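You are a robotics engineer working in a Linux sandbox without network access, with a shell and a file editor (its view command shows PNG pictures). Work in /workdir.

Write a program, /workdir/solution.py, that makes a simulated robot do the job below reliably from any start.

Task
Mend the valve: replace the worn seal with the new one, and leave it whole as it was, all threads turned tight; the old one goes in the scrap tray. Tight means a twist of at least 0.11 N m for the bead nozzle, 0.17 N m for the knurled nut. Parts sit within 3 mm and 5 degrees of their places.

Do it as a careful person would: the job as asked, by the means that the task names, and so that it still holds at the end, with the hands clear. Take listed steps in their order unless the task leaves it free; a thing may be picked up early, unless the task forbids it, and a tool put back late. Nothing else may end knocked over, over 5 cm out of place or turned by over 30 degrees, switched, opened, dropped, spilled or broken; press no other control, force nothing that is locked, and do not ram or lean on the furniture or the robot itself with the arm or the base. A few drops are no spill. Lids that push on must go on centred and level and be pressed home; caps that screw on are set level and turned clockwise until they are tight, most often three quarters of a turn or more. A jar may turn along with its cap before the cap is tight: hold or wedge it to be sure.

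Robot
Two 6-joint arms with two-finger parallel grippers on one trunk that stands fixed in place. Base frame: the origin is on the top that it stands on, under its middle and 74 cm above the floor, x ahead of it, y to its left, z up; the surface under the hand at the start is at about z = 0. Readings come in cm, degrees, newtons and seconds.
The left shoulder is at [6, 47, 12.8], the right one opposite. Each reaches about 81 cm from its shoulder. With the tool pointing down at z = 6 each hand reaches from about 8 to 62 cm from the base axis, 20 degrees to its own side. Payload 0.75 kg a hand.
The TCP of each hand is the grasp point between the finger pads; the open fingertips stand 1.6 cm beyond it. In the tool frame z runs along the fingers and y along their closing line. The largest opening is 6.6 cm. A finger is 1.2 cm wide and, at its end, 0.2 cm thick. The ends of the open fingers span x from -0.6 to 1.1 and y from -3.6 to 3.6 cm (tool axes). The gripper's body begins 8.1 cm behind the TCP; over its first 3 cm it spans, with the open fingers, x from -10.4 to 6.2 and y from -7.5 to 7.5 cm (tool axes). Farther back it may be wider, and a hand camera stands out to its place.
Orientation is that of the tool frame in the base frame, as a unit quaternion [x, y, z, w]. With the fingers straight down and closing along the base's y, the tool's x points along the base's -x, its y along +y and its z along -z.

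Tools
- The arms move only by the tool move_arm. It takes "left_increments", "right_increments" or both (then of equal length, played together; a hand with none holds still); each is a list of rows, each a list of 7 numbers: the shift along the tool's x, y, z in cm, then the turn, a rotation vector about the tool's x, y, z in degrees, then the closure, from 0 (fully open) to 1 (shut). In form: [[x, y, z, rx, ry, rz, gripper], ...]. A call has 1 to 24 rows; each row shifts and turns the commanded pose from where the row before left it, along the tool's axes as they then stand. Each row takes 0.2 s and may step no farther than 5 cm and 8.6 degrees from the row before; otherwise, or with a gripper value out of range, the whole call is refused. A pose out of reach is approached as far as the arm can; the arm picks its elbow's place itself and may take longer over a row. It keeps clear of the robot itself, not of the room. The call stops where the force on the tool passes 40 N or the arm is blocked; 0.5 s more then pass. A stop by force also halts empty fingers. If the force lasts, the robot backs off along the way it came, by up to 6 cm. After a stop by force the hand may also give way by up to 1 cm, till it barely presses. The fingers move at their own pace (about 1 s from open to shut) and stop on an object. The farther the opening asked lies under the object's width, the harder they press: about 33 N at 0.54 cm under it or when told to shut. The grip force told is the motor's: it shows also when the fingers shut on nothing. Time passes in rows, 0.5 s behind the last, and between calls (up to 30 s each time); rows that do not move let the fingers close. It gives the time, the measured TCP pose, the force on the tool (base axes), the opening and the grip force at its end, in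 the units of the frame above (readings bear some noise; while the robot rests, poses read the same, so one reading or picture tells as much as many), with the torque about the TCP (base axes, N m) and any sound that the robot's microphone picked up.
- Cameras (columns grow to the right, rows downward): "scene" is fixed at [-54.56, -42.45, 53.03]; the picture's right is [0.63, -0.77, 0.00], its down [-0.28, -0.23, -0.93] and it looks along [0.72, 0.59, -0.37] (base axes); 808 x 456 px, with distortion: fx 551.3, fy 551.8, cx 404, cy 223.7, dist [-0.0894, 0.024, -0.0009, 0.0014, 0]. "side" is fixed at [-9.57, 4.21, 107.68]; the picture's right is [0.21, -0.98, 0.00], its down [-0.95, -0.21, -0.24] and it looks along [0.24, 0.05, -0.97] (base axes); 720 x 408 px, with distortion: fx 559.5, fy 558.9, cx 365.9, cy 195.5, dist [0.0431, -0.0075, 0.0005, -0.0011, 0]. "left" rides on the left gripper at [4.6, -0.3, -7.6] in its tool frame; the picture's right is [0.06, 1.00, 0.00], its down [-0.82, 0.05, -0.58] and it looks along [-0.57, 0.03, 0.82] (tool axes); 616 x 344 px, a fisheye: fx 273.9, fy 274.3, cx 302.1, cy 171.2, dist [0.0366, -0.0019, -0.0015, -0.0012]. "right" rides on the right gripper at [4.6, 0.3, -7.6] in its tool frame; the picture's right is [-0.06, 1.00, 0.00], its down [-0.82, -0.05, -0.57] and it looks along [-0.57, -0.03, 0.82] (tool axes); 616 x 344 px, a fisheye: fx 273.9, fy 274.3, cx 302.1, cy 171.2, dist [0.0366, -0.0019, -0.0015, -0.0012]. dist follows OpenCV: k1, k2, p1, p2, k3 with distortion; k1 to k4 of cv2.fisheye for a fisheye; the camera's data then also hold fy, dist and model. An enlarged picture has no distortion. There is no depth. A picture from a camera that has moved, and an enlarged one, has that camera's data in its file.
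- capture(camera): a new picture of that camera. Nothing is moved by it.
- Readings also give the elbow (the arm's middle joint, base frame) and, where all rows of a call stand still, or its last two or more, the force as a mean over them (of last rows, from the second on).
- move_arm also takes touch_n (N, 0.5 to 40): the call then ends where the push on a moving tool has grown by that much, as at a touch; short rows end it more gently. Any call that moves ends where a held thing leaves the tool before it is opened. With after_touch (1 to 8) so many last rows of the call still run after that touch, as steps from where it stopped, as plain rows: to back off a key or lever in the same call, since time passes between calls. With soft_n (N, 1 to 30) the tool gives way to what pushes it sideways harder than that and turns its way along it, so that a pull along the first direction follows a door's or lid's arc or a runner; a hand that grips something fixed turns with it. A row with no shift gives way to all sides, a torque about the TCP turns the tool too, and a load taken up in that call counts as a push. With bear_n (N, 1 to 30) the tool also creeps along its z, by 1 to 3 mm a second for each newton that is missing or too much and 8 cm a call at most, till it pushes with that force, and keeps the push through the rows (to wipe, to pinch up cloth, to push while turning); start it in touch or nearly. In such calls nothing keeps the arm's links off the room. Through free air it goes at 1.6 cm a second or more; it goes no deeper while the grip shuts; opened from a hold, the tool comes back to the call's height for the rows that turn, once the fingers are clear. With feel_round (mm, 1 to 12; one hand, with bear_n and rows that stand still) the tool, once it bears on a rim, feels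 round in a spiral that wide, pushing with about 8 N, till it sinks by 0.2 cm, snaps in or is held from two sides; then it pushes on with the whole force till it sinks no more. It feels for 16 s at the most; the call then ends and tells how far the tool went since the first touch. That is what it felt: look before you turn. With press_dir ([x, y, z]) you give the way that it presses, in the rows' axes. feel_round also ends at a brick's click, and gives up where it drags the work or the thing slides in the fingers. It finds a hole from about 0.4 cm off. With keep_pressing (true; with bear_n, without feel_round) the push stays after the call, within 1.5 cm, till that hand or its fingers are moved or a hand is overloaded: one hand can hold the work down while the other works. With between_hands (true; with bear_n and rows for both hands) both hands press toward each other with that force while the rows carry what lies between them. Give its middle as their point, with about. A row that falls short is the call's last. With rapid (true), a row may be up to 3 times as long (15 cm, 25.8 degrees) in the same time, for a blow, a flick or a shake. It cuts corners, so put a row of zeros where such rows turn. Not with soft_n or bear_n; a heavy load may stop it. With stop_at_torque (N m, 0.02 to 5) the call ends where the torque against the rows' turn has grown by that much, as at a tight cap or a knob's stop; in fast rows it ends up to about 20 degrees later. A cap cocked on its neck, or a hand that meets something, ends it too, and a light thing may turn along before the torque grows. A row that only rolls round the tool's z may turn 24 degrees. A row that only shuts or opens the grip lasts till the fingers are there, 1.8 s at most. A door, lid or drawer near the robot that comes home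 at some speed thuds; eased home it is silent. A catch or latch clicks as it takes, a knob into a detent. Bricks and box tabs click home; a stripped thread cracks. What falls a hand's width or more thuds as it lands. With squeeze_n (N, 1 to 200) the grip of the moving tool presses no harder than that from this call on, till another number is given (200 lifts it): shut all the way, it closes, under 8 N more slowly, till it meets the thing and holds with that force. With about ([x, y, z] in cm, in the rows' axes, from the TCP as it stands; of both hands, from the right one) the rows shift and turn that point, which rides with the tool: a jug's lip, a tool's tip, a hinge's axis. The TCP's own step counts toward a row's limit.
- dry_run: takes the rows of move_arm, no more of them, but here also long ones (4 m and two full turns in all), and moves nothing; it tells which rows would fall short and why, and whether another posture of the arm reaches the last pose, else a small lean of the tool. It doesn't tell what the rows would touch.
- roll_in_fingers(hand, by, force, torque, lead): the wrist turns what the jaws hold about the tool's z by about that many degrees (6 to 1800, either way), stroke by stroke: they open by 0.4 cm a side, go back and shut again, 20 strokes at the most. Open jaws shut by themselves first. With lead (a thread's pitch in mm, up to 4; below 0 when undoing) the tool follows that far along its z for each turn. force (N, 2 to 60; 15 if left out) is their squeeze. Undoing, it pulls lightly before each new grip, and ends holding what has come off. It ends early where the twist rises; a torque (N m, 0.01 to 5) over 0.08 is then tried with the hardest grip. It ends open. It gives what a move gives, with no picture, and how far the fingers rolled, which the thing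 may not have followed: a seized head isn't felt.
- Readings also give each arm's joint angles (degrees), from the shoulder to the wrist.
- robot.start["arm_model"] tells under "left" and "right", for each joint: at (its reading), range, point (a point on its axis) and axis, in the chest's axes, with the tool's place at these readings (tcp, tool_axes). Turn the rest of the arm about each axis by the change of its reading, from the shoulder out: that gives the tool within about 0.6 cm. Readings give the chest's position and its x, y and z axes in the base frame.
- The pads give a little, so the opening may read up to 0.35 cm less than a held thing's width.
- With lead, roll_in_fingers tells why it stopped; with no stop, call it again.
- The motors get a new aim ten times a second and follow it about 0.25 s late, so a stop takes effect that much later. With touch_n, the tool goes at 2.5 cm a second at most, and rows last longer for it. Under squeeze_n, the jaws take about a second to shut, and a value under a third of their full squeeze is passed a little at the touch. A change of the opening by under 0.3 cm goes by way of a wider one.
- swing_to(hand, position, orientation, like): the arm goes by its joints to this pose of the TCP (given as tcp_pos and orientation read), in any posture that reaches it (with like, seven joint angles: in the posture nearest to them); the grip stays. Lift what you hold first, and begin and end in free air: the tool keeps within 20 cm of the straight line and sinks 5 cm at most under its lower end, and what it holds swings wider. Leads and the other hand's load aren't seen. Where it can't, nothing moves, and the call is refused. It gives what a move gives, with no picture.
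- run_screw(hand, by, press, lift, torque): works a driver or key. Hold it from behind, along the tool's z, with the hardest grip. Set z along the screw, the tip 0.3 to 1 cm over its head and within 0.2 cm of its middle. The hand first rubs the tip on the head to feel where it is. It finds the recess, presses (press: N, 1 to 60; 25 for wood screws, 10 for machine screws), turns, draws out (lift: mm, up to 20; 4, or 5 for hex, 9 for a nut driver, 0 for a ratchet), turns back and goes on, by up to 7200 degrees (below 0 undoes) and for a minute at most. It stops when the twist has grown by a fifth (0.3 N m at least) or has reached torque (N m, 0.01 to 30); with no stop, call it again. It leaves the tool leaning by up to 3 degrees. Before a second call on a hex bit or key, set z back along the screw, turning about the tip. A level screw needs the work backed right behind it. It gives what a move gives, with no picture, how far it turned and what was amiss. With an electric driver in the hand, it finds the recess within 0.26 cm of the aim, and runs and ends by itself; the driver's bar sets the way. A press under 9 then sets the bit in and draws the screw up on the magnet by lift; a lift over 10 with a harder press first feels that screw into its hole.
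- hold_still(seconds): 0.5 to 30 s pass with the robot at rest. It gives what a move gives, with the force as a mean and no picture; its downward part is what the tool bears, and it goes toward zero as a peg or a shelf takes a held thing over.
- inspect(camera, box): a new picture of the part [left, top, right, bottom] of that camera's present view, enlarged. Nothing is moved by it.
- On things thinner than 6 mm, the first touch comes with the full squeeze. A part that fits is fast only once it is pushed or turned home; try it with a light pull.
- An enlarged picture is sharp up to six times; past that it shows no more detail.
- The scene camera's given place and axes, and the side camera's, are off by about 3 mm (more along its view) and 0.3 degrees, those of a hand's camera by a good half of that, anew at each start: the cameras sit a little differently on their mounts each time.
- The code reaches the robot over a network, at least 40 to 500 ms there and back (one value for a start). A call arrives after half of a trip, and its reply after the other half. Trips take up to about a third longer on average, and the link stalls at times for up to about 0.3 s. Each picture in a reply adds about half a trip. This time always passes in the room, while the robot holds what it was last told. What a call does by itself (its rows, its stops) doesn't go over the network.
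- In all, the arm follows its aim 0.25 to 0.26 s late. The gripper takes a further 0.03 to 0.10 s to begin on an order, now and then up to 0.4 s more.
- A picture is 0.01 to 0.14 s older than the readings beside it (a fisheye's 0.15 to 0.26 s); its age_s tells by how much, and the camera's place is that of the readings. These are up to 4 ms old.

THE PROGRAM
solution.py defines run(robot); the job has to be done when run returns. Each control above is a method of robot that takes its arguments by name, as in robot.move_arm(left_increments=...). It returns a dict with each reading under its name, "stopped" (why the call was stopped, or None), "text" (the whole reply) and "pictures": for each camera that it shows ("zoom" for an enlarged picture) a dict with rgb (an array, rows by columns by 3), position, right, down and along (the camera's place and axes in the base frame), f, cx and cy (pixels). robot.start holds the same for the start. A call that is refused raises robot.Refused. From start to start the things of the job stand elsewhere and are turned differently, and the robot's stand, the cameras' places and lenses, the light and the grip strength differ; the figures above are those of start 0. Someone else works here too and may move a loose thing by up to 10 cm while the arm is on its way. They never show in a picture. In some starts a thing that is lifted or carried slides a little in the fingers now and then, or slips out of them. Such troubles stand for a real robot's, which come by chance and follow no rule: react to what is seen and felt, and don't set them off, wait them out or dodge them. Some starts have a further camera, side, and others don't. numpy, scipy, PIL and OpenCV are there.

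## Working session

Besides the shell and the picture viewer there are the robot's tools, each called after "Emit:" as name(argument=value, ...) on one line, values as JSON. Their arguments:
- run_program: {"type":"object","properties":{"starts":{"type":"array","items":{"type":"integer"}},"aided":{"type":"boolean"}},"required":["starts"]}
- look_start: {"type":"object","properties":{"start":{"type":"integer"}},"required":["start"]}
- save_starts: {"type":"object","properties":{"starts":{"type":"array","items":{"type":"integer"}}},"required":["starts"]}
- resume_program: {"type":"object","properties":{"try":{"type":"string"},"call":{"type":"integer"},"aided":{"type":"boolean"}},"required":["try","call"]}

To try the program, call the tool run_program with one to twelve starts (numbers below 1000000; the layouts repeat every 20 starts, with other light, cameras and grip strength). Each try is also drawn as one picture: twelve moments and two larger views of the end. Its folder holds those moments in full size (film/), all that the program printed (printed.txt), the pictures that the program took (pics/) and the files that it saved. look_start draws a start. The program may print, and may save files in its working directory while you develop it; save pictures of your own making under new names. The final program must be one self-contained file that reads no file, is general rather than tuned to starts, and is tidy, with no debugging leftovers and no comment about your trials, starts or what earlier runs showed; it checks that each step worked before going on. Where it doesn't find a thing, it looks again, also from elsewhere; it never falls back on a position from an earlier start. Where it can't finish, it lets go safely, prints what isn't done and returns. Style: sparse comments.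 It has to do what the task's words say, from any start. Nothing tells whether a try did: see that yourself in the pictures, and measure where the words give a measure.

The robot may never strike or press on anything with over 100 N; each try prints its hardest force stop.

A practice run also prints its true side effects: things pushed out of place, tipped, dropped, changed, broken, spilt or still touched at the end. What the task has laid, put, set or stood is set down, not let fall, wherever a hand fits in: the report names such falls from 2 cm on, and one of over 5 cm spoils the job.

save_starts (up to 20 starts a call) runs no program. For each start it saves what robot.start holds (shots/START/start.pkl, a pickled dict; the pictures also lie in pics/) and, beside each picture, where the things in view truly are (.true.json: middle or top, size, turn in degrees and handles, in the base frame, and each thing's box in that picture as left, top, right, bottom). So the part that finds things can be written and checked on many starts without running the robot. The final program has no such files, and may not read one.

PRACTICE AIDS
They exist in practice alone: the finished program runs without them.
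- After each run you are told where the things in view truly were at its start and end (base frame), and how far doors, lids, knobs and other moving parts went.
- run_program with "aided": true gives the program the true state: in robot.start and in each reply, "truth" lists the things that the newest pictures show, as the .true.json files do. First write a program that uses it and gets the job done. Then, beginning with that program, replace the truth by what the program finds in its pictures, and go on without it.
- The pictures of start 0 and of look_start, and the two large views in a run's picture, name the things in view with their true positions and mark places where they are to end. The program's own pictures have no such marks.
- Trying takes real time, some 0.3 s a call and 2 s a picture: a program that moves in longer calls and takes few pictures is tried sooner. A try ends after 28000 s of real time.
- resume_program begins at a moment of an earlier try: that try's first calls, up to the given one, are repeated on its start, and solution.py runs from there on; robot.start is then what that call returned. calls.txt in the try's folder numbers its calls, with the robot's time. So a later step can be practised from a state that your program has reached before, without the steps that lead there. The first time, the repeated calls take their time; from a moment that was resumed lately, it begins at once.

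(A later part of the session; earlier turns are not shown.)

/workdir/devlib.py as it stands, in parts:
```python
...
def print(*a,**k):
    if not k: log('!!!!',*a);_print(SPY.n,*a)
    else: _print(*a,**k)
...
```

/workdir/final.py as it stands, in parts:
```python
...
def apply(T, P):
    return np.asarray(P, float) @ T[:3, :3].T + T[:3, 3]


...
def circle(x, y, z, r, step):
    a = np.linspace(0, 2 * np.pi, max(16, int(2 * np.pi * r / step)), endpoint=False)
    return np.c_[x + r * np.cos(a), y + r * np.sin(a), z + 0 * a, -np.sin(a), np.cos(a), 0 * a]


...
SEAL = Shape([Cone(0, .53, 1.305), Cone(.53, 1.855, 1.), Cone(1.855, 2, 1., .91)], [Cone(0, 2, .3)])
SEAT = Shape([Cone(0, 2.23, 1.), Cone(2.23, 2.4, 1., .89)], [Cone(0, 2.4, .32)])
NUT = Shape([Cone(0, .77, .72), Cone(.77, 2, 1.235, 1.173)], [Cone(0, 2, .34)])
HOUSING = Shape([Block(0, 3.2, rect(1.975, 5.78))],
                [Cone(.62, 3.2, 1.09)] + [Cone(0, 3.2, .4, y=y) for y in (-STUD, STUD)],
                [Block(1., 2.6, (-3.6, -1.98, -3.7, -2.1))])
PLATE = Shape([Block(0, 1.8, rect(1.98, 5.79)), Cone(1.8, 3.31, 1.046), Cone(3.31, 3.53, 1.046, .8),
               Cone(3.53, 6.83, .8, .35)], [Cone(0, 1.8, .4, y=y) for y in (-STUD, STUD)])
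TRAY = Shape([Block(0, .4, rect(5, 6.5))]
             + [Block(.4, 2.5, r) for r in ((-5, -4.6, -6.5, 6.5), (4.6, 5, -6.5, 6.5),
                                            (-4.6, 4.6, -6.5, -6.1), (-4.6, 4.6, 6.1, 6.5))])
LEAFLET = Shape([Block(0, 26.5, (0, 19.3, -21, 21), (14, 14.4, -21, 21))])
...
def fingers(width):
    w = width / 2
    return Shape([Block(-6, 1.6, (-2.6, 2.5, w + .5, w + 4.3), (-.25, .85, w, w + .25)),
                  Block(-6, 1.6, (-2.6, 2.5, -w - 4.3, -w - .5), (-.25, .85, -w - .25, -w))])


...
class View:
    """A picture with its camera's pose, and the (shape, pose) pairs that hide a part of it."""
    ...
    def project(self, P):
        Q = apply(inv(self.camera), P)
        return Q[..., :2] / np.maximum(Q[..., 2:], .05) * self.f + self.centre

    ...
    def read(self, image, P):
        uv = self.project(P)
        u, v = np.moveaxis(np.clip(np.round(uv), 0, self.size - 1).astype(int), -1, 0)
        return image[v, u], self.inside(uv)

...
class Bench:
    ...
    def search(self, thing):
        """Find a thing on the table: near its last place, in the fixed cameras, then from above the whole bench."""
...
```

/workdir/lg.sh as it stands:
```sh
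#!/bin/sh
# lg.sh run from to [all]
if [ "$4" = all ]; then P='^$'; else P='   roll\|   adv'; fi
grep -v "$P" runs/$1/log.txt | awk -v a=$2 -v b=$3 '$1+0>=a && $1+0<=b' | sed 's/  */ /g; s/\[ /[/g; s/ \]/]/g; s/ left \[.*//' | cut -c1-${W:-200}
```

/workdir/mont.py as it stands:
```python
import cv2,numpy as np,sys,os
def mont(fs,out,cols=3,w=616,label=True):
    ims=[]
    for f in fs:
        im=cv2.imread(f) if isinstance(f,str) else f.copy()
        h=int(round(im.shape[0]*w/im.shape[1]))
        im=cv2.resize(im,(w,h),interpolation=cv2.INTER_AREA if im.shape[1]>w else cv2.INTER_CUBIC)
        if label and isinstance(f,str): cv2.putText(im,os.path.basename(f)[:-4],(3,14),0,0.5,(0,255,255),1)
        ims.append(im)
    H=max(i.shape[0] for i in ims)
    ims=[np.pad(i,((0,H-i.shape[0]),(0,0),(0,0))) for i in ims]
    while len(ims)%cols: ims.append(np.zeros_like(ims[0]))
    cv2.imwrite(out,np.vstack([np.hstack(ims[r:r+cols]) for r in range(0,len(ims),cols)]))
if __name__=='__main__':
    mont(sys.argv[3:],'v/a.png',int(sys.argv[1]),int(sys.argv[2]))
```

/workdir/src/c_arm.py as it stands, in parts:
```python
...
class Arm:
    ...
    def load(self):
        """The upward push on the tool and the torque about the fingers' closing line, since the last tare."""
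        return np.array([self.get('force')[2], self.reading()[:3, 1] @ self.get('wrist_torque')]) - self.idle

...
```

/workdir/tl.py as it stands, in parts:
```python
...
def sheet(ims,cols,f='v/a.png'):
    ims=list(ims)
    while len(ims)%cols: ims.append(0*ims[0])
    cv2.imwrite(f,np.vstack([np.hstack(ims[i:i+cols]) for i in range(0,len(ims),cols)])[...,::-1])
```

View /workdir/v/a.png

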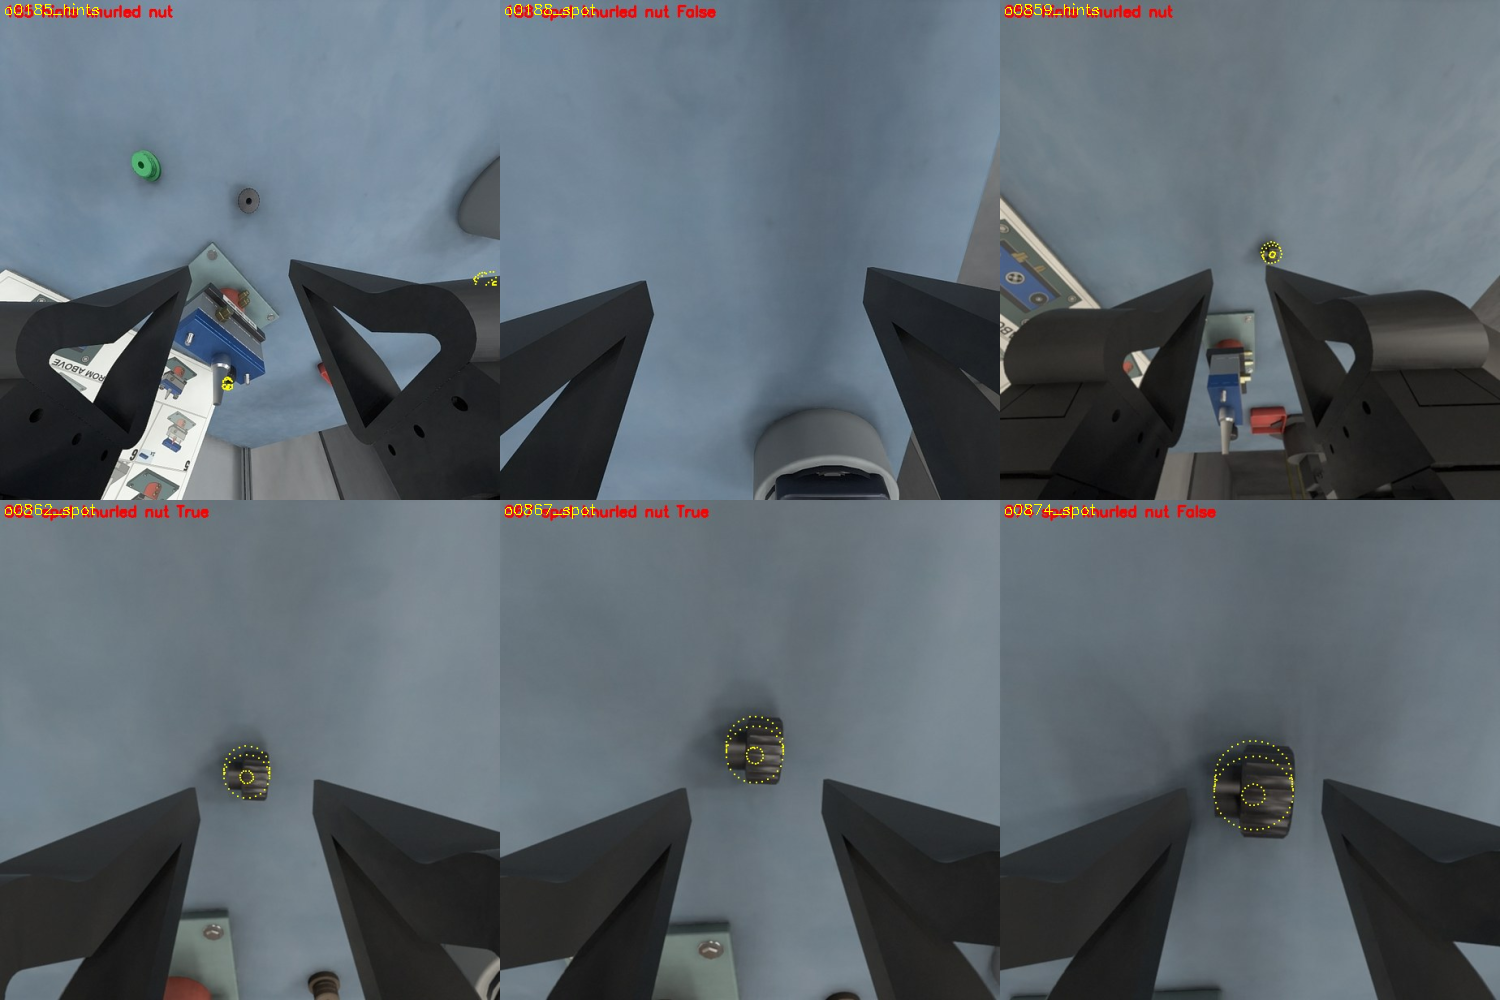

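```bash
cd /workdir && W=150 ./lg.sh 026_start0 1044 1058 all; echo; W=150 ./lg.sh 026_start15 222 252 all;  python3 mont.py 3 500 $(ls runs/026_start0/o10[45]*.jpg | tail -2) $(ls runs/026_start15/o02[2-5]*.jpg | head -4)
```

```text
1044 1572.3 travel right p[11.41 -43.84 30.] t[-0. 0.] y-0.2 miss [-0.04 -0.11 -0.12 1.15 1.03 -0.05] calls 1
1044 1572.3 >> take worn seal
1045 1573.5 grip None p[11.55 43.59 30.53] t[0.3 0.7] y-0.1 load [1.4 0.07] F [0.2, 0.9, 1.1] Mz -0.03 w 3.26 0.0
1047 1579.6 travel left p[11.88 -0.18 8.37] t[-0. 0.] y-90.0 miss [-0.05 0.02 0.13 0.25 -0.27 -0.02] calls 2
1049 1580.7 spot worn seal True [0.76, 'sh0.89'] p[11.96 0.14 0.07] t[-0. 0.2] y0.3 exp [11.88 0.07 -0.03] TRUE [([11.9, 0.2, 1.0], 1.0, 0)]
1050 1582.7 adv p[11.91 -0.39 7.42] t[-0.3 0.3] y-90.4 load [1.8 0.02] F [0.0, -1.5, 1.7] Mz 0.02 w 3.26 0.0
1051 1584.0 adv p[11.93 -0.09 5.71] t[0.2 -0.1] y-90.1 load [2.5 0.03] F [0.9, -2.0, 2.4] Mz -0.05 w 3.26 0.0
1052 1585.2 adv p[12.05 -0.14 4.59] t[0.2 0.1] y-90.0 load [2.8 0.04] F [0.8, -0.7, 2.7] Mz -0.03 w 3.26 0.0
1053 1586.0 adv p[12.11 -0.15 4.29] t[-0.1 0.2] y-90.1 load [1.6 -0.] F [0.5, -1.4, 1.5] Mz -0.03 w 3.26 0.1
1053 1586.0 lower True p[12.11 -0.15 4.29] t[-0.1 0.2] y-90.1 load [1.6 -0.] F [0.5, -1.4, 1.5] Mz -0.03 w 3.26 0.1
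1055 1587.2 spot worn seal True [0.71, 'sh0.90'] p[11.96 0.16 0.14] t[-0.1 0.3] y0.3 exp [11.96 0.14 0.07] TRUE [([11.9, 0.2, 1.0], 1.0, 0)]
1056 1589.3 adv p[12.11 -0.2 3.64] t[-0.1 0.2] y-90.1 load [-0.3 -0.01] F [0.6, -0.1, 1.6] Mz 0.01 w 3.26 0.0
1057 1590.6 adv p[12.07 -0.05 2.74] t[-0. -0.2] y-89.5 load [-1.3 -0.17] F [-1.0, 1.9, 0.6] Mz 0.0 w 3.26 0.0
1057 1590.6 lower True p[12.07 -0.05 2.74] t[-0. -0.2] y-89.5 load [-1.3 -0.17] F [-1.0, 1.9, 0.6] Mz 0.0 w 3.26 0.0
1058 1591.9 grip None p[12.01 0.01 2.55] t[0.2 -0.6] y-89.5 load [-0.3 -0.27] F [-1.3, 3.2, 1.6] Mz 0.01 w 2.5 33.3
1058 1591.9 !!!! Trouble: the fingers missed the worn seal.
1058 1591.9 >> recover

 222 400.5 grip None p[-1.55 -19.4 7.36] t[-0.4 -0.1] y89.8 load [-3.9 -0.05] F [1.1, 0.9, -2.1] Mz -0.06 w 3.26 0.1
 225 405.1 travel right p[0. 0.25 17.3] t[-0. -0.] y90.0 miss [0.13 0.01 0.12 -0.15 -0.06 -0.18] calls 3
 227 406.2 sight right True [0.8] corr [0. 0.02 -0.03 0.11 0.01 0.03]
 228 408.6 adv p[0.18 0.32 15.82] t[0.3 0.8] y89.8 load [5.4 0.1] F [5.1, 9.5, 2.4] Mz 0.02 w 3.26 0.1
 229 409.9 adv p[0.05 0.31 14.69] t[0.1 0.4] y89.9 load [5.5 0.09] F [5.2, 10.4, 2.5] Mz 0.03 w 3.26 0.1
 230 411.3 adv p[0.05 0.35 13.74] t[0. 0.2] y90.0 load [4.6 0.14] F [4.6, 8.2, 1.6] Mz 0.01 w 3.26 0.0
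 231 412.4 adv p[0.06 0.37 13.25] t[-0. -0.] y90.0 load [5.2 0.11] F [5.0, 9.1, 2.2] Mz 0.0 w 3.26 0.0
 232 413.3 adv p[0.01 0.3 12.93] t[0. 0.2] y89.9 load [4.6 0.09] F [5.3, 9.1, 1.6] Mz -0.01 w 3.26 0.2
 232 413.3 lower True p[0.01 0.3 12.93] t[0. 0.2] y89.9 load [4.6 0.09] F [5.3, 9.1, 1.6] Mz -0.01 w 3.26 0.2
 233 414.6 adv p[0.03 0.35 12.62] t[-0. -0.] y90.0 load [4.5 0.13] F [4.3, 8.6, 1.5] Mz -0.01 w 3.26 0.0
 234 415.9 adv p[-0.04 0.26 11.96] t[0. 0.2] y90.0 load [4.2 0.12] F [4.4, 9.4, 1.2] Mz -0.02 w 3.26 0.1
 234 415.9 lower True p[-0.04 0.26 11.96] t[0. 0.2] y90.0 load [4.2 0.12] F [4.4, 9.4, 1.2] Mz -0.02 w 3.26 0.1
 235 417.2 grip None p[-0.03 0.25 11.97] t[-0.1 0.1] y90.0 load [3.9 0.08] F [5.3, 8.8, 0.9] Mz 0.03 w 1.92 32.4
 235 417.2 >> withdraw
 237 418.4 measure needle seat True [0.6, 0.65] slid [0.52 -0.04 -0.82 0.59 -18.11 0.] g [0.08 -0.06 2.02] tilt 17.9 p[-0.04 0.05 9.96] t[-0.6 -17.8] 
 238 420.5 adv p[-0.08 0.22 11.25] t[-2.5 -13.4] y0.6 load [-2.9 -0.15] F [-4.2, -7.8, -2.1] Mz 0.02 w 1.92 33.6
 239 421.6 adv p[0.18 0.14 11.91] t[-3.4 -11.3] y0.6 load [-4. -0.21] F [-4.5, -8.5, -3.2] Mz 0.01 w 1.92 32.9
 240 422.7 adv p[0.09 0.25 12.67] t[-4.7 -10.3] y0.6 load [-3.6 -0.21] F [-5.1, -9.0, -2.8] Mz 0.04 w 1.92 32.6
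 241 423.8 adv p[0.16 0.41 13.35] t[-4.7 -10.3] y0.2 load [-3.5 -0.24] F [-3.4, -8.4, -2.7] Mz 0.0 w 1.92 32.9
 242 425.6 adv p[0.24 0.44 14.29] t[-5.6 -10.7] y0.5 load [-2.1 -0.09] F [-0.3, -0.4, -1.3] Mz 0.03 w 1.92 32.9
 242 425.6 lift True p[0.24 0.44 14.29] t[-5.6 -10.7] y0.5 load [-2.1 -0.09] F [-0.3, -0.4, -1.3] Mz 0.03 w 1.92 32.9
 242 425.6 >> put 
 245 430.5 travel right p[-13.54 -6.79 5.9] t[0.5 17.9] y90.0 miss [0.12 -0.09 0.64 -0.44 -0.71 -0.07] calls 3
 247 431.7 measure needle seat True [0.49, 0.47] slid [0.16 -0.04 -0.16 0.59 4.13 0.] g [0.33 -0.11 1.88] tilt 14.0 p[-13.37 -7.97 4.82] t[-1.3 4.7] y
 248 433.7 adv p[-13.29 -7.66 3.63] t[-0.7 2.9] y0.0 load [-1.5 0.06] F [0.8, 4.5, -0.1] Mz 0.01 w 1.92 32.9
 249 434.8 adv p[-13.33 -7.53 2.61] t[-0.3 1.4] y0.1 load [-1.6 0.05] F [1.8, 5.5, -0.2] Mz 0.01 w 1.92 32.9
 250 436.3 adv p[-13.26 -7.56 1.73] t[-0.2 0.3] y0.2 load [-1.1 0.06] F [-0.8, 1.3, 0.3] Mz 0.01 w 1.92 32.8
 251 437.4 adv p[-13.25 -7.53 1.36] t[-0.2 0.2] y0.3 load [14.3 0.15] F [0.3, -0.3, 15.7] Mz 0.0 w 1.92 32.7
 252 438.5 adv p[-13.23 -7.46 1.32] t[-0.3 -0.2] y0.1 load [20.7 0.27] F [0.2, -4.1, 22.1] Mz 0.02 w 1.93 33.1
 252 438.5 lower False p[-13.23 -7.46 1.32] t[-0.3 -0.2] y0.1 load [20.7 0.27] F [0.2, -4.1, 22.1] Mz 0.02 w 1.93 33.1
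 252 438.5 !!!! Trouble: something lies under the needle seat.
 252 438.5 >> recover
```

View /workdir/v/a.png

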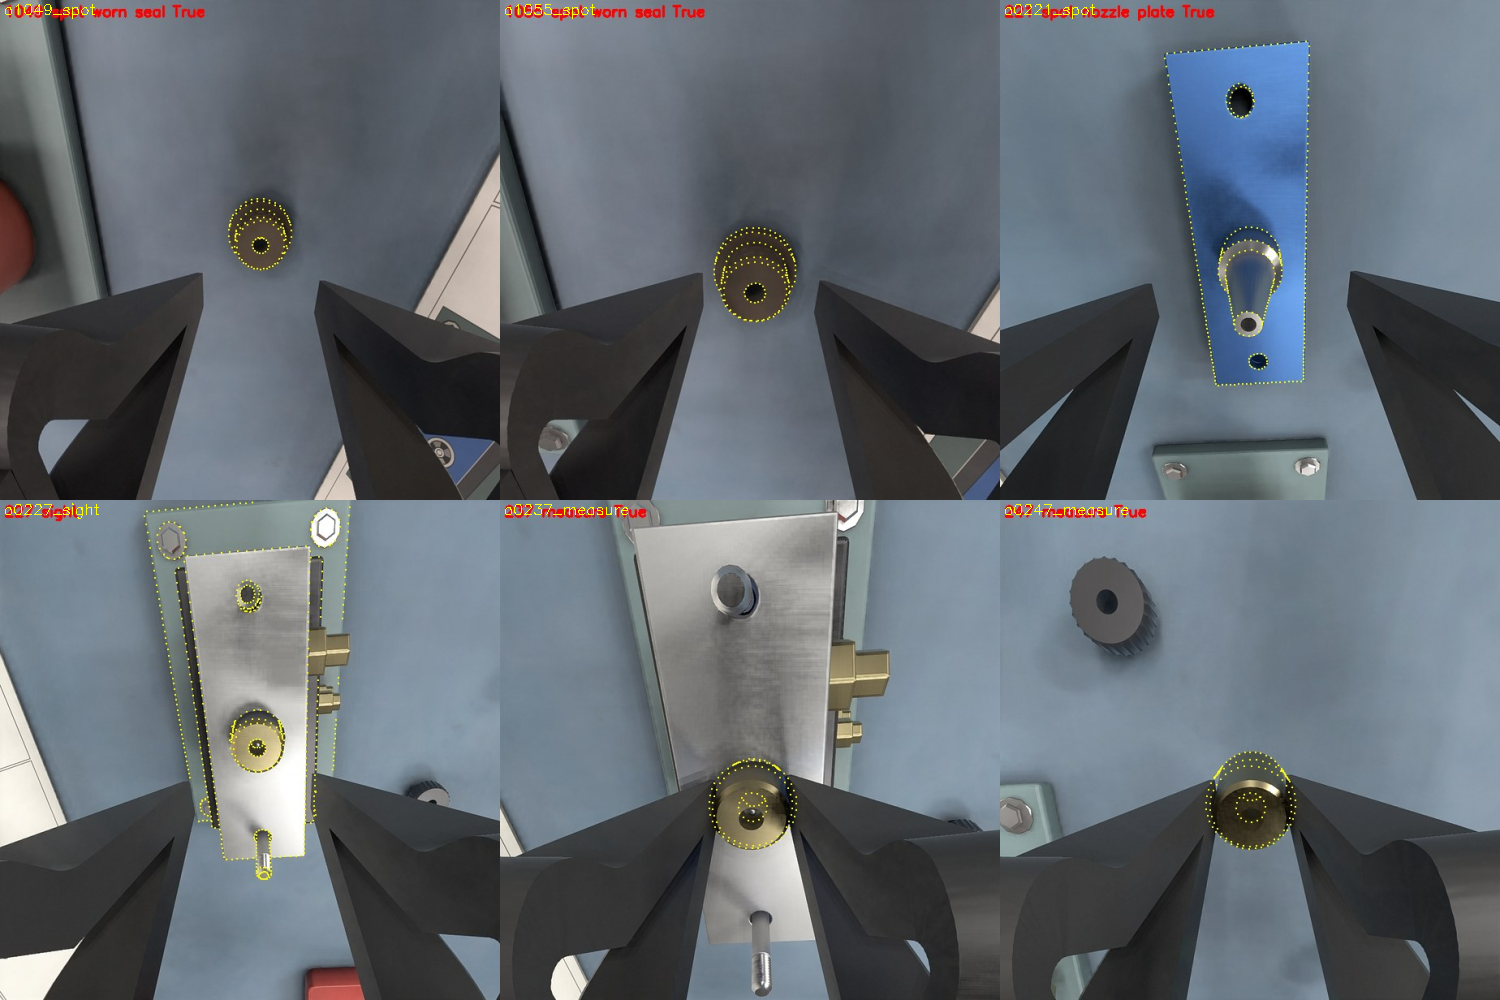

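```bash
cd /workdir && W=140 ./lg.sh 026_start15 640 672 all; echo; grep -n "==== step 1[234]\|>> tighten" runs/026_start10/log.txt
```

```text
 640 973.8 adv p[-0.01 0.11 15.65] t[0.1 -0.2] y0.1 load [2.7 0.17] F [6.0, 11.3, 0.3] Mz 0.0 w 3.96 32.7
 641 975.1 adv p[-0.04 -0.01 15.24] t[0.1 -0.] y0.1 load [-1.4 -0.01] F [0.4, 1.6, -3.8] Mz 0.01 w 3.96 32.7
 642 976.4 adv p[0.05 0.09 14.92] t[-0.2 -0.3] y-0.0 load [2.8 0.16] F [5.7, 10.2, 0.4] Mz 0.0 w 3.96 32.8
 643 977.7 adv p[0.02 -0. 14.34] t[-0. -0.1] y0.1 load [2.7 0.19] F [5.2, 10.0, 0.3] Mz 0.03 w 3.96 32.9
 644 978.8 adv p[-0.01 -0.06 13.69] t[0. 0.] y0.0 load [1.3 0.24] F [6.2, 10.4, -1.1] Mz -0.02 w 3.96 33.2
 644 978.8 lower True p[-0.01 -0.06 13.69] t[0. 0.] y0.0 load [1.3 0.24] F [6.2, 10.4, -1.1] Mz -0.02 w 3.96 33.2
 645 980.0 adv p[-0.01 -0.05 13.43] t[0. 0.] y0.1 load [0.8 -0.02] F [6.2, 10.9, -0.3] Mz -0.01 w 3.96 32.2
 646 981.1 adv p[-0.02 -0.04 13.4] t[-0.1 0.1] y-0.1 load [-1.7 -0.05] F [3.9, 5.1, -2.8] Mz 0.01 w 3.96 32.8
 647 982.4 adv p[0.07 0.08 13.2] t[-0.2 -0.2] y-0.1 load [0.6 -0.06] F [4.9, 8.0, -0.5] Mz 0.01 w 3.96 33.0
 648 983.5 adv p[0.02 0.06 12.64] t[-0.1 0.] y-0.1 load [0.6 -0.07] F [5.5, 10.0, -0.5] Mz -0.01 w 3.96 32.7
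 649 984.7 adv p[-0.01 0.06 12.46] t[-0.2 -0.2] y-0.0 load [-0.5 -0.08] F [5.9, 10.4, -1.6] Mz -0.06 w 3.96 32.8
 650 985.8 adv p[-0.02 0.04 12.36] t[-0.2 -0.2] y0.0 load [2.1 -0.04] F [5.4, 11.1, 1.0] Mz 0.0 w 3.96 32.9
 651 987.1 adv p[0. 0.04 12.01] t[-0.2 -0.2] y-0.1 load [3.4 0.12] F [5.6, 10.5, 2.3] Mz -0.03 w 3.96 33.1
 652 988.2 adv p[0. 0.05 12.01] t[-0.2 -0.4] y-0.1 load [-4.6 -0.28] F [0.5, 1.0, -5.7] Mz -0.05 w 3.96 32.9
 652 988.2 lower False p[0. 0.05 12.01] t[-0.2 -0.4] y-0.1 load [-4.6 -0.28] F [0.5, 1.0, -5.7] Mz -0.05 w 3.96 32.9
 653 992.4 wiggle None p[-0.02 0.06 12.14] t[-0.3 -1.1] y0.1 load [-7.9 -0.34] F [-2.0, -1.5, -9.0] Mz -0.08 w 3.96 32.9
 654 993.6 adv p[-0.03 0.07 12.17] t[-0.2 -0.7] y0.2 load [-3.9 -0.49] F [-3.1, -3.7, -5.0] Mz -0.08 w 3.96 33.0
 654 993.6 lower False p[-0.03 0.07 12.17] t[-0.2 -0.7] y0.2 load [-3.9 -0.49] F [-3.1, -3.7, -5.0] Mz -0.08 w 3.96 33.0
 655 997.9 wiggle None p[-0.03 0.13 11.82] t[-0.2 -0.4] y0.2 load [-7.4 -0.35] F [-0.5, 0.4, -8.5] Mz -0.12 w 3.96 33.6
 656 999.2 adv p[-0.03 0.14 11.79] t[-0.2 -0.6] y0.2 load [4.2 -0.21] F [3.0, 6.8, 3.1] Mz 0.0 w 3.96 33.2
 656 999.2 lower False p[-0.03 0.14 11.79] t[-0.2 -0.6] y0.2 load [4.2 -0.21] F [3.0, 6.8, 3.1] Mz 0.0 w 3.96 33.2
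 657 1003.5 wiggle None p[-0.01 0.1 11.15] t[0. -0.3] y0.3 load [-9.7 -0.36] F [0.7, 2.0, -10.8] Mz -0.01 w 3.96 33.2
 659 1004.7 measure nozzle plate True [0.8, 0.8] slid [-0.04 -0. -0.01 0.07 2.39 0.36] g [0.13 -0.13 1.98] tilt -2.1 p[-0.1 -0.03 11.15] t[-
 659 1004.7 >> withdraw
 661 1007.5 measure nozzle plate True [0.81, 0.81] slid [-0. -0. 0. 0.01 -0. -0.] g [0.13 -0.13 1.98] tilt -2.1 p[-0.09 -0.03 11.16] t[-0. 2
 662 1010.5 adv p[0. 0.09 11.14] t[0.1 1.6] y-0.1 load [4.1 0.34] F [10.7, 20.3, -4.2] Mz 0.02 w 3.96 33.0
 663 1012.0 adv p[-0. 0.08 11.17] t[0.5 1.5] y-0.1 load [-2.1 0.23] F [10.7, 21.1, -10.4] Mz 0.09 w 3.96 33.2
 664 1013.2 adv p[0.02 0.07 11.21] t[0.4 1.3] y-0.1 load [1. 0.21] F [14.5, 28.2, -7.3] Mz -0.01 w 3.96 32.6
 665 1014.5 adv p[0.02 0.08 11.22] t[0.7 1.] y-0.1 load [4.7 0.3] F [16.7, 32.8, -3.6] Mz -0.02 w 3.96 33.0
 666 1015.7 adv p[0.02 0.08 11.25] t[0.5 1.] y-0.1 load [-5.6 -0.] F [15.9, 32.1, -13.9] Mz -0.04 w 3.96 33.1
 667 1016.9 adv p[0.01 0.08 11.46] t[0.5 1.] y-0.1 load [-8.7 -0.15] F [15.5, 29.9, -17.0] Mz -0.11 w 3.96 32.7
 668 1018.1 STOP stopped in row 3 (right hand): the force on the tool passed its limit at 40 N (the readings are from after the stop); the c
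 668 1018.1 !!!! Trouble: the right arm was stopped.
 668 1018.1 >> recover
 669 1019.4 adv p[-0.01 0.1 10.3] t[0.6 0.9] y-0.1 load [3.9 -0.08] F [5.3, 8.8, 2.4] Mz -0.02 w 3.96 33.1
 670 1020.4 adv p[0.01 0.11 10.28] t[0.4 0.7] y0.1 load [4.4 -0.09] F [4.4, 7.0, 2.9] Mz 0.0 w 3.96 33.2
 670 1020.4 lower False p[0.01 0.11 10.28] t[0.4 0.7] y0.1 load [4.4 -0.09] F [4.4, 7.0, 2.9] Mz 0.0 w 3.96 33.2
 671 1021.5 grip None p[-0.14 0.1 12.] t[0.5 -1.3] y90.4 load [3. 0.11] F [4.7, 7.6, 1.5] Mz 0.0 w 5.28 0.0
 672 1022.8 adv p[-0.22 -0.03 13.88] t[0.7 -0.9] y90.4 load [-4.5 -0.23] F [-0.1, -0.1, -3.0] Mz 0.01 w 5.28 0.0

627: 642 1049.3 ==== step 12 screw on the knurled nut real 1692 cpu 99
690: 701 1152.0 >> tighten knurled nut   
904: 952 1508.6 >> tighten knurled nut   
917: 973 1534.8 ==== step 13 screw on the knurled nut real 2290 cpu 118
1011:1069 1734.6 >> tighten knurled nut   
1029:1089 1760.0 ==== step 14 tighten the bead nozzle real 2565 cpu 127
1040:1100 1777.0 >> tighten bead nozzle   
```

```bash
cd /workdir && python3 - <<'EOF'
import re,glob
for f in sorted(glob.glob('runs/026*/log.txt')):
    out=[];cur=None
    for l in open(f):
        if '>> screw_down' in l or '>> tighten' in l or '>> unscrew' in l or '====' in l or '>> put' in l or '>> take' in l:
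            cur=[l.split('>>')[-1].strip()[:22]] if ('screw_down' in l or '>> tighten' in l) else None
            if cur: out.append(cur)
        elif cur and '   roll' in l:
            m=re.search(r'Mz (\S+) F .* w (\S+) (\S+)',l)
            if float(m[3])>5: cur.append('%d'%round(100*float(m[1])))
            elif cur[-1]!='|' and 'tighten' in cur[0]: cur.append('|')
    print(f[9:16])
    for o in out: print('  ',' '.join(o)[:420])
EOF
```

```text
start0/
   screw_down knurled nut 0 2 7 6 8 4 6 2 4 1 1 2 -1 2 0 5 2 3 3 1 -1 3 1 0 5 1 2 2 -1 2 2 4 1 3 0 -2
   tighten knurled nut | 1 0 3 3 3 4 2 0 2 1 0 2 3 4 3 3 -1 6 0 3 4 4 | 3 4 3 4 0 4 -1 3 5 3 2 6 6 4 6 5 6 1 5 1 6 5 | 2 0 6 4 1 6 4 3 5 6 5 9 12 15 17 21 26 22 33 39
   screw_down knurled nut 5 3 10 4 3 4 2 2 3 0 3 1 2 6 2 2 0 8 2 5 4 7 2 2 5 7 4 2 3 2 2 5 1 7 2 0
   tighten knurled nut | 0 5 1 4 6 5 3 4 3 5 2 0 1 1 6 3 2 3 2 0 4 -1 | 0 7 4 3 1 3 6 3 3 6 4 7 5 4 5 3 2 4 5 3 4 5 | 3 -3 2 1 3 3 6 6 10 14 12 12 20 16 22 28 25
   tighten bead nozzle | 25
start1/
   screw_down knurled nut 0 4 2 6 6 -3 7 2 8 3 6 4 4 2 0 0 2 4 3 3 -1 -1 3 6 0 1 2 0 -1 3 2 1 3 11 15
   tighten knurled nut | 21 22 21 25 30 35
   screw_down knurled nut 1 -2 4 2 6 7 8 1 1 1 2 0 3 3 3 -2 0 4 4 5 4 6 3 3 4 2 3 5 1 3 0 5 6 5 4 1
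   tighten knurled nut | 1 1 5 4 3 4 1 7 3 3 3 6 1 3 6 4 1 2 2 -2 3 3 | 2 4 3 3 5 -2 2 3 6 4 2 2 5 7 5 1 3 7 8 10 12 18 | 20 22 21 26 31 35
   tighten bead nozzle | 23
start10
   screw_down knurled nut -1 3 2 1 1 12
   tighten knurled nut | 6 3 6 2 0 1 2 5 1 3 3 6 5 7 0 3 5 4 3 2 2 4 | 1 4 5 -1 0 3 2 3 9 1 4 4 7 0 0 7 5 4 6 6 2 3 | 5 3 2 3 5 6 4 5 8 4 7 5 2 3 4 4 1 3 5 4 6 4 | 5 5 4 5 5 -2 5 5 2 2 1 2 5 4 3 8 1 1 3 1 6 3 | 6 3 1 2 2 5 4 0 10 2 2 0 1 4 6 6 1 5 3 3 8 4 | 4 2 2 -1 0 0 2 2 3 8 1 3 4 4 4 2 0 8 5 3 3 4
   screw_down knurled nut 0 8 3 3 0 3 -1 3 0 5 4 0 4 2 -2 1 6 4 1 1 5 2 5 21
   tighten knurled nut | 24 33 26
   screw_down knurled nut 1 3 2 2 2 1 4 6 4 1 1 1 1 2 6 5 4 2 2 0 1 1 5 4 4 5 6 -1 1 3 23
   tighten knurled nut | 25 26 30 26 21 28 36
   tighten bead nozzle | 21
start12
start15
   screw_down knurled nut 4 4 2 2 2 3 4 0 4 1 1 0 2 4 2 7 4 6 2 2 0 3 3 1 4 1 -1 2 3 3 0 -2 4 1 6 3
   tighten knurled nut | 2 1 4 3 4 3 -1 1 3 -2 5 4 1 3 2 3 5 3 5 2 4 2 | 2 0 3 1 2 3 2 4 0 4 2 5 4 4 -1 6 10 6 8 6 14 12 | 14 14 22 21 26 30
   screw_down knurled nut 3 3 7 0 5 3 4 5 3 2 2 4 4 1 2 0 3 3 5 3 3 4 6 5 4 -2 7 1 2 4 5 4 3 14
   tighten knurled nut | 15 15 20 21 29 32
   tighten bead nozzle | 23
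start18
   screw_down knurled nut 2 1 4 1 2 2 3 2 0 2 4 -1 4 1 3 5 3 3 1 0 1 0 2 5 3 3 2 4 4 2 0 3 4 3 0 9
   tighten knurled nut | 16 15 18 22 27 26 22 32 31
   screw_down knurled nut 0 3 6 2 0 2 6 1 5 3 0 -4 2 4 5 4 2 3 4 7 4 -1 6 3 1 0 3 2 3 7 4 4 2 -2 20
   tighten knurled nut | 24 32 25 22 29 37
   tighten bead nozzle | 25
start2/
start3/
   screw_down knurled nut 6 -2 3 4 3 5 5 1 3 4 3 1 5 6 2 1 2 4 5 2 3 2 5 2 5 4 1 3 3 0 5 -1 3 0 4 19
   tighten knurled nut | 25 31 31
   screw_down knurled nut -2 0 4 3 2 2 2 5 3 2 4 8 1 2 1 3 -1 -1 3 4 4 0 6 2 0 -2 4 -2 -1 -1 -1 0 3 2 1 4
   tighten knurled nut | 2 5 3 4 0 5 6 7 5 1 4 4 2 4 2 5 5 6 5 5 4 0 | 6 2 1 3 5 1 2 4 4 9 12 15 21 23 20 28 23 16 25 32 34
   tighten bead nozzle | 23
start4/
   screw_down knurled nut 0 0 5 8 6 0 3 1 3 2 2 6 5 1 2 4 5 6 0 5 3 1 4 1 6 4 2 3 0 2 4 6 1 2 4 6
   tighten knurled nut | 3 1 4 6 2 -1 3 -1 3 8 1 3 2 1 2 1 5 6 7 2 6 3 | 4 2 3 2 -1 3 1 7 6 4 1 6 2 6 3 5 4 3 2 2 6 8 | 1 4 3 7 1 4 3 -2 5 -5 4 2 4 4 1 5 3 7 7 15 7 16 | 17 21 25 23 29 32
start6/
start8/
start9/
   screw_down knurled nut 5 3 2 3 0 6 2 5 1 3 0 -2 3 1 5 2 4 4 4 2 2 0 3 2 3 0 4 7 1 6 5 3 3 0 8 14
   tighten knurled nut | 27 22 28 30 29
   screw_down knurled nut 8 0 -1 2 5 4 6 4 2 6 2 1 4 1 0 2 1 0 5 3 3 2 2 2 2 0 2 2 -1 3 0 16
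   tighten knurled nut | 22 28 22 18 25 29 33
   tighten bead nozzle | 21
```

```bash
cd /workdir && cat > ins.py <<'EOF'
import re,glob,sys,numpy as np
for f in sorted(glob.glob('runs/%s*/log.txt'%sys.argv[1])):
    cur=None;step=''
    for l in open(f):
        if '==== step' in l: step=l.split('step')[1].split(' real')[0].split()[-1]
        if '>> push_home' in l: cur=[f[14:16],step,l[:4]];go=False
        elif cur:
            m=re.search(r'(lower|wiggle|lift) (\w+) p\[(.*?)\] t\[(.*?)\].*F \[(.*?)\]',l)
            if m:
                p=np.array(m[3].split(),float);F=np.array(m[5].split(','),float)
                cur.append({'lower':'','wiggle':'W','lift':'UP'}[m[1]]+'%.2f'%p[2]+('(%.2f,%.2f|%.0f)'%(p[0],p[1],F[2]) if m[1]=='lower' else ''))
            if 'measure' in l: cur.append('m%s'%re.search(r'tilt (\S+)',l)[1])
            if ' spot ' in l or '!!!!' in l:
                if len(sys.argv)<3 or step in sys.argv[2:]: print(' '.join(cur),re.sub(' +',' ',re.search(r'\] (p\[.*?\])|$',l)[1] or l[12:60].strip()))
                cur=None
EOF
python3 ins.py 026 | sort -k2,2 -s | cut -c1-260
```

```text
0/ housing  448 m0.6 13.26(-0.05,-0.02|-2) 12.02(0.08,0.00|2) W10.95 10.97(0.08,-0.11|-5) W10.60 8.11(0.05,-0.02|-4) W7.29 7.00(0.03,-0.01|7) UP14.40 p[-0.01 0.04 7.06]
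1/ housing  423 m0.5 13.48(0.04,-0.01|-3) 12.69(0.05,0.02|-1) W12.07 12.04(0.03,0.01|6) W11.92 11.03(0.06,-0.08|-2) W10.19 9.24(0.04,-0.02|-1) W8.42 8.10(0.05,-0.07|0) W7.49 7.16(0.03,-0.09|3) UP14.78 p[-0.01 0.05 7.03]
10 housing  462 m0.1 13.47(-0.01,-0.07|-2) 13.25(-0.02,0.07|1) W13.05 13.07(0.06,-0.13|-6) W13.04 12.27(0.07,0.02|4) W10.74 9.21(0.10,-0.11|-2) W8.23 7.02(0.12,-0.09|-1) UP14.56 p[-0. -0.04 7.06]
15 housing  455 m0.3 13.58(0.04,-0.10|-1) 13.35(-0.03,-0.09|-6) W13.55 13.01(0.03,-0.00|-6) W12.27 12.31(-0.03,0.05|-6) W12.97 12.99(-0.03,0.14|-6) W12.14 m-3.6 m-3.6 UP15.15 UP16.30 m-3.5 13.56(0.05,0.04|-2) 12.05(0.02,0.04|3) W12.06 12.14(0.01,0.07|-9) W11.6
18 housing  428 m0.2 13.60(-0.03,-0.00|-2) 8.29(-0.05,-0.02|-3) W7.79 6.99(-0.02,0.05|9) UP14.61 p[0.05 0.09 7.04]
3/ housing  445 m0.1 13.62(0.03,-0.01|-1) 7.08(0.06,0.02|10) UP14.44 p[ 0.02 -0.04 7.08]
4/ housing  492 m0.5 13.41(0.04,-0.00|-2) 12.03(0.00,0.09|-5) W11.53 7.38(0.01,0.01|-2) W7.05 7.03(0.02,0.06|8) UP14.72 p[0.01 0.02 7.08]
0/ nut  602 m0.2 13.73(0.03,4.63|2) 12.47(0.00,4.53|10) UP19.90 p[-0. 4.56 12.52]
0/ nut  793 m0.4 13.50(-0.12,-4.61|2) 12.54(0.07,-4.57|8) UP19.94 p[ 0.01 -4.57 12.55]
1/ nut  597 m-0.6 13.49(0.05,4.55|1) 13.07(-0.12,4.68|8) W13.08 13.07(-0.15,4.66|8) W13.06 13.06(-0.08,4.73|12) W12.46 m-1.1 UP19.50 p[ 0.07 4.64 12.54]
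1/ nut  724 m0.2 13.69(-0.00,-4.62|2) 12.54(0.06,-4.57|12) UP19.98 p[ 0.01 -4.56 12.54]
10 nut  660 m-0.1 13.50(0.07,4.63|-4) 13.40(0.10,4.68|1) W12.55 12.48(0.09,4.60|7) UP20.32 p[-0.01 4.63 12.47]
10 nut  992 m0.2 13.62(-0.03,-4.65|2) 12.43(0.10,-4.55|12) UP19.84 p[-0. -4.59 12.57]
15 nut  694 m0.6 13.29(-0.04,4.57|1) 12.53(-0.07,4.53|5) UP20.06 p[ 0.01 4.57 12.58]
15 nut  870 m0.2 13.67(0.02,-4.59|2) 12.54(0.05,-4.41|6) UP19.54 p[-0.02 -4.56 12.59]
18 nut  588 m-0.3 13.42(-0.09,4.64|1) 12.56(-0.05,4.62|12) UP20.00 p[ 0.06 4.64 12.6 ]
18 nut  722 m-0.1 13.55(0.09,-4.66|1) 12.48(-0.08,-4.59|7) UP20.01 p[-0.02 -4.59 12.55]
3/ nut  610 m-0.1 13.62(-0.00,4.63|2) 12.53(0.11,4.71|11) UP19.50 p[-0.05 4.63 12.53]
3/ nut  726 m0.3 13.62(-0.05,-4.63|0) 12.51(0.05,-4.49|7) UP19.73 p[-0.01 -4.58 12.6 ]
4/ nut  644 m0.8 13.58(0.03,4.64|1) 12.50(0.02,4.56|6) UP20.65 p[ 0.02 4.58 12.58]
0/ plate  554 m-0.2 13.65(0.05,-0.07|-0) 12.03(0.02,-0.02|4) W11.30 10.20(0.02,0.02|4) UP17.58 p[-0.03 0.07 10.22]
1/ plate  527 m-0.0 13.63(0.07,0.00|-1) 10.23(0.02,0.04|4) UP17.59 p[-0.04 0.09 10.2 ]
10 plate  580 m0.6 13.35(0.02,0.04|-1) 11.99(0.04,-0.01|2) W12.05 12.19(0.06,-0.10|-6) W12.03 12.13(0.05,-0.12|-4) W11.74 m-2.6 m-2.6 UP15.38 UP16.22 m-2.7 13.47(-0.05,0.01|-1) 12.16(0.05,-0.07|-5) W12.03 12.00(0.06,0.01|7) W11.09 10.27(0.07,-0.01|4) UP17.23 p
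15 plate  629 m0.3 13.69(-0.01,-0.06|-1) 12.01(0.00,0.05|-6) W12.14 12.17(-0.03,0.07|-5) W11.82 11.79(-0.03,0.14|3) W11.15 m-2.1 m-2.1 !!!! Trouble: the right arm was stopped.
18 plate  539 m0.5 13.63(0.04,-0.06|-1) 12.00(-0.01,0.03|9) W11.06 10.38(-0.05,-0.05|2) UP17.52 p[ 0.03 0. 10.21]
3/ plate  559 m0.5 13.61(-0.05,0.01|-3) 13.47(-0.04,0.01|-2) W12.58 12.01(-0.00,-0.04|0) W12.01 12.00(0.01,-0.03|2) W11.50 10.77(0.02,-0.02|1) W10.25 10.23(0.03,-0.05|8) UP17.29 p[-0.07 -0.08 10.23]
4/ plate  595 m0.1 13.43(-0.08,0.03|-0) 13.30(-0.01,-0.03|-2) W12.37 10.20(0.00,-0.01|8) UP17.26 p[-0.01 -0.04 10.21]
0/ seal  389 m0.3 11.37(0.02,0.04|2) 6.99(0.04,-0.03|9) UP14.61 p[-0.03 0.02 7.14]
1/ seal  365 m1.0 11.27(-0.07,-0.06|2) 7.00(0.03,0.05|13) UP14.52 p[-0.01 0.09 7.13]
10 seal  397 m0.2 11.37(-0.07,0.03|1) 6.98(0.13,-0.04|12) UP14.79 p[0.05 0.01 7.15]
15 seal  398 m4.7 11.42(0.02,-0.03|2) 7.20(0.02,0.00|8) UP14.36 p[-0. -0.01 7.03]
18 seal  370 m0.9 11.47(-0.02,0.08|1) 7.01(-0.06,0.02|13) UP14.81 p[0.05 0.09 7.08]
3/ seal  367 m4.6 11.37(-0.06,0.01|1) 8.95(0.10,0.00|6) W8.17 7.24(0.08,-0.04|6) UP14.66 p[-0.02 0. 7.1 ]
4/ seal  434 m4.7 11.44(0.02,0.02|1) 9.22(0.01,0.07|7) W8.14 7.25(0.01,0.06|8) UP14.59 p[ 0.01 -0.1 7.02]
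0/ seat  506 m0.4 10.95(0.05,-0.10|1) 8.97(0.02,0.05|8) UP17.12 p[-0.11 0.01 9.07]
1/ seat  481 m0.7 11.24(-0.09,-0.01|1) 9.00(0.05,0.05|11) UP17.10 p[-0.07 0.04 9.03]
10 seat  524 m0.4 11.39(-0.04,-0.03|1) 9.07(0.10,-0.03|10) UP17.45 p[0.01 0.04 8.99]
15 seat  577 m0.3 11.31(-0.05,-0.08|2) 9.10(0.02,0.07|6) UP17.12 p[-0.07 -0.01 8.96]
18 seat  491 m0.4 11.49(0.06,0.07|2) 8.96(-0.01,0.04|11) UP17.07 p[0.03 0.06 9.01]
3/ seat  509 m0.4 11.33(0.02,-0.01|2) 10.68(0.01,0.04|5) W9.66 9.00(0.05,0.02|9) UP16.99 p[ 0.01 -0.03 9.03]
4/ seat  549 m0.5 11.41(-0.06,-0.04|2) 9.03(0.05,0.01|13) UP16.81 p[0.05 0.05 8.98]Traceback (most recent call last):
  File "/workdir/ins.py", line 12, in <module>
    if 'measure' in l: cur.append('m%s'%re.search(r'tilt (\S+)',l)[1])
                                        ~~~~~~~~~~~~~~~~~~~~~~~~~~^^^
TypeError: 'NoneType' object is not subscriptable
```

```bash
cd /workdir && cat >> tl.py <<'EOF'
exec(open('src/c_arm.py').read()+open('src/d_bench.py').read()+open('src/e_job.py').read())
import glob
NAMES=['knurled nut','knurled nut','nozzle plate','needle seat','valve housing','worn seal','new seal','scrap tray','leaflet']
SHAPES=[NUT,NUT,PLATE,SEAT,HOUSING,SEAL,SEAL,TRAY,LEAFLET]
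def loadv(f):
    d=pickle.load(open(f,'rb'));p=dict(d['meta'],rgb=cv2.imdecode(d['jpg'],1))
    v=View(p,d['camera'],[(fingers(round(d['width'],1)),d['tool'])]);v.tool=d['tool'];v.table=d['table'];v.rgb=p['rgb'];v.d=d;v.name=f
    return v
EOF
cat > t_fing.py <<'EOF'
from tl import *
ims=[]
for s in(0,15,6):
    for f in sorted(glob.glob(f'runs/026_start{s}/v*.pkl'))[3:5]:
        v=loadv(f);w=v.d['width']/2
        im=(255*(v.rgb/255.)**.5).astype(np.uint8)
        for x in(-.6,0,.5,1.1):
          for z in(1.6,0,-2):
            for y in(-w,w):
                u=v.project(apply(v.tool,[x,y,z])).round().astype(int);cv2.circle(im,tuple(map(int,u)),2,(255,255,0) if z==1.6 else (255,0,0),-1)
        print(f,v.d['side'],w*2,v.size,v.f);ims.append(im[300:])
sheet(ims,2)
EOF
python3 t_fing.py
```

```text
runs/026_start0/v0017.pkl right 6.61 [616 616] 450.8
runs/026_start0/v0020.pkl right 6.61 [616 616] 450.8
runs/026_start15/v0017.pkl right 6.6 [616 616] 450.8
runs/026_start15/v0020.pkl right 6.6 [616 616] 450.8
runs/026_start6/v0017.pkl left 6.61 [616 616] 450.8
runs/026_start6/v0020.pkl left 6.61 [616 616] 450.8
```

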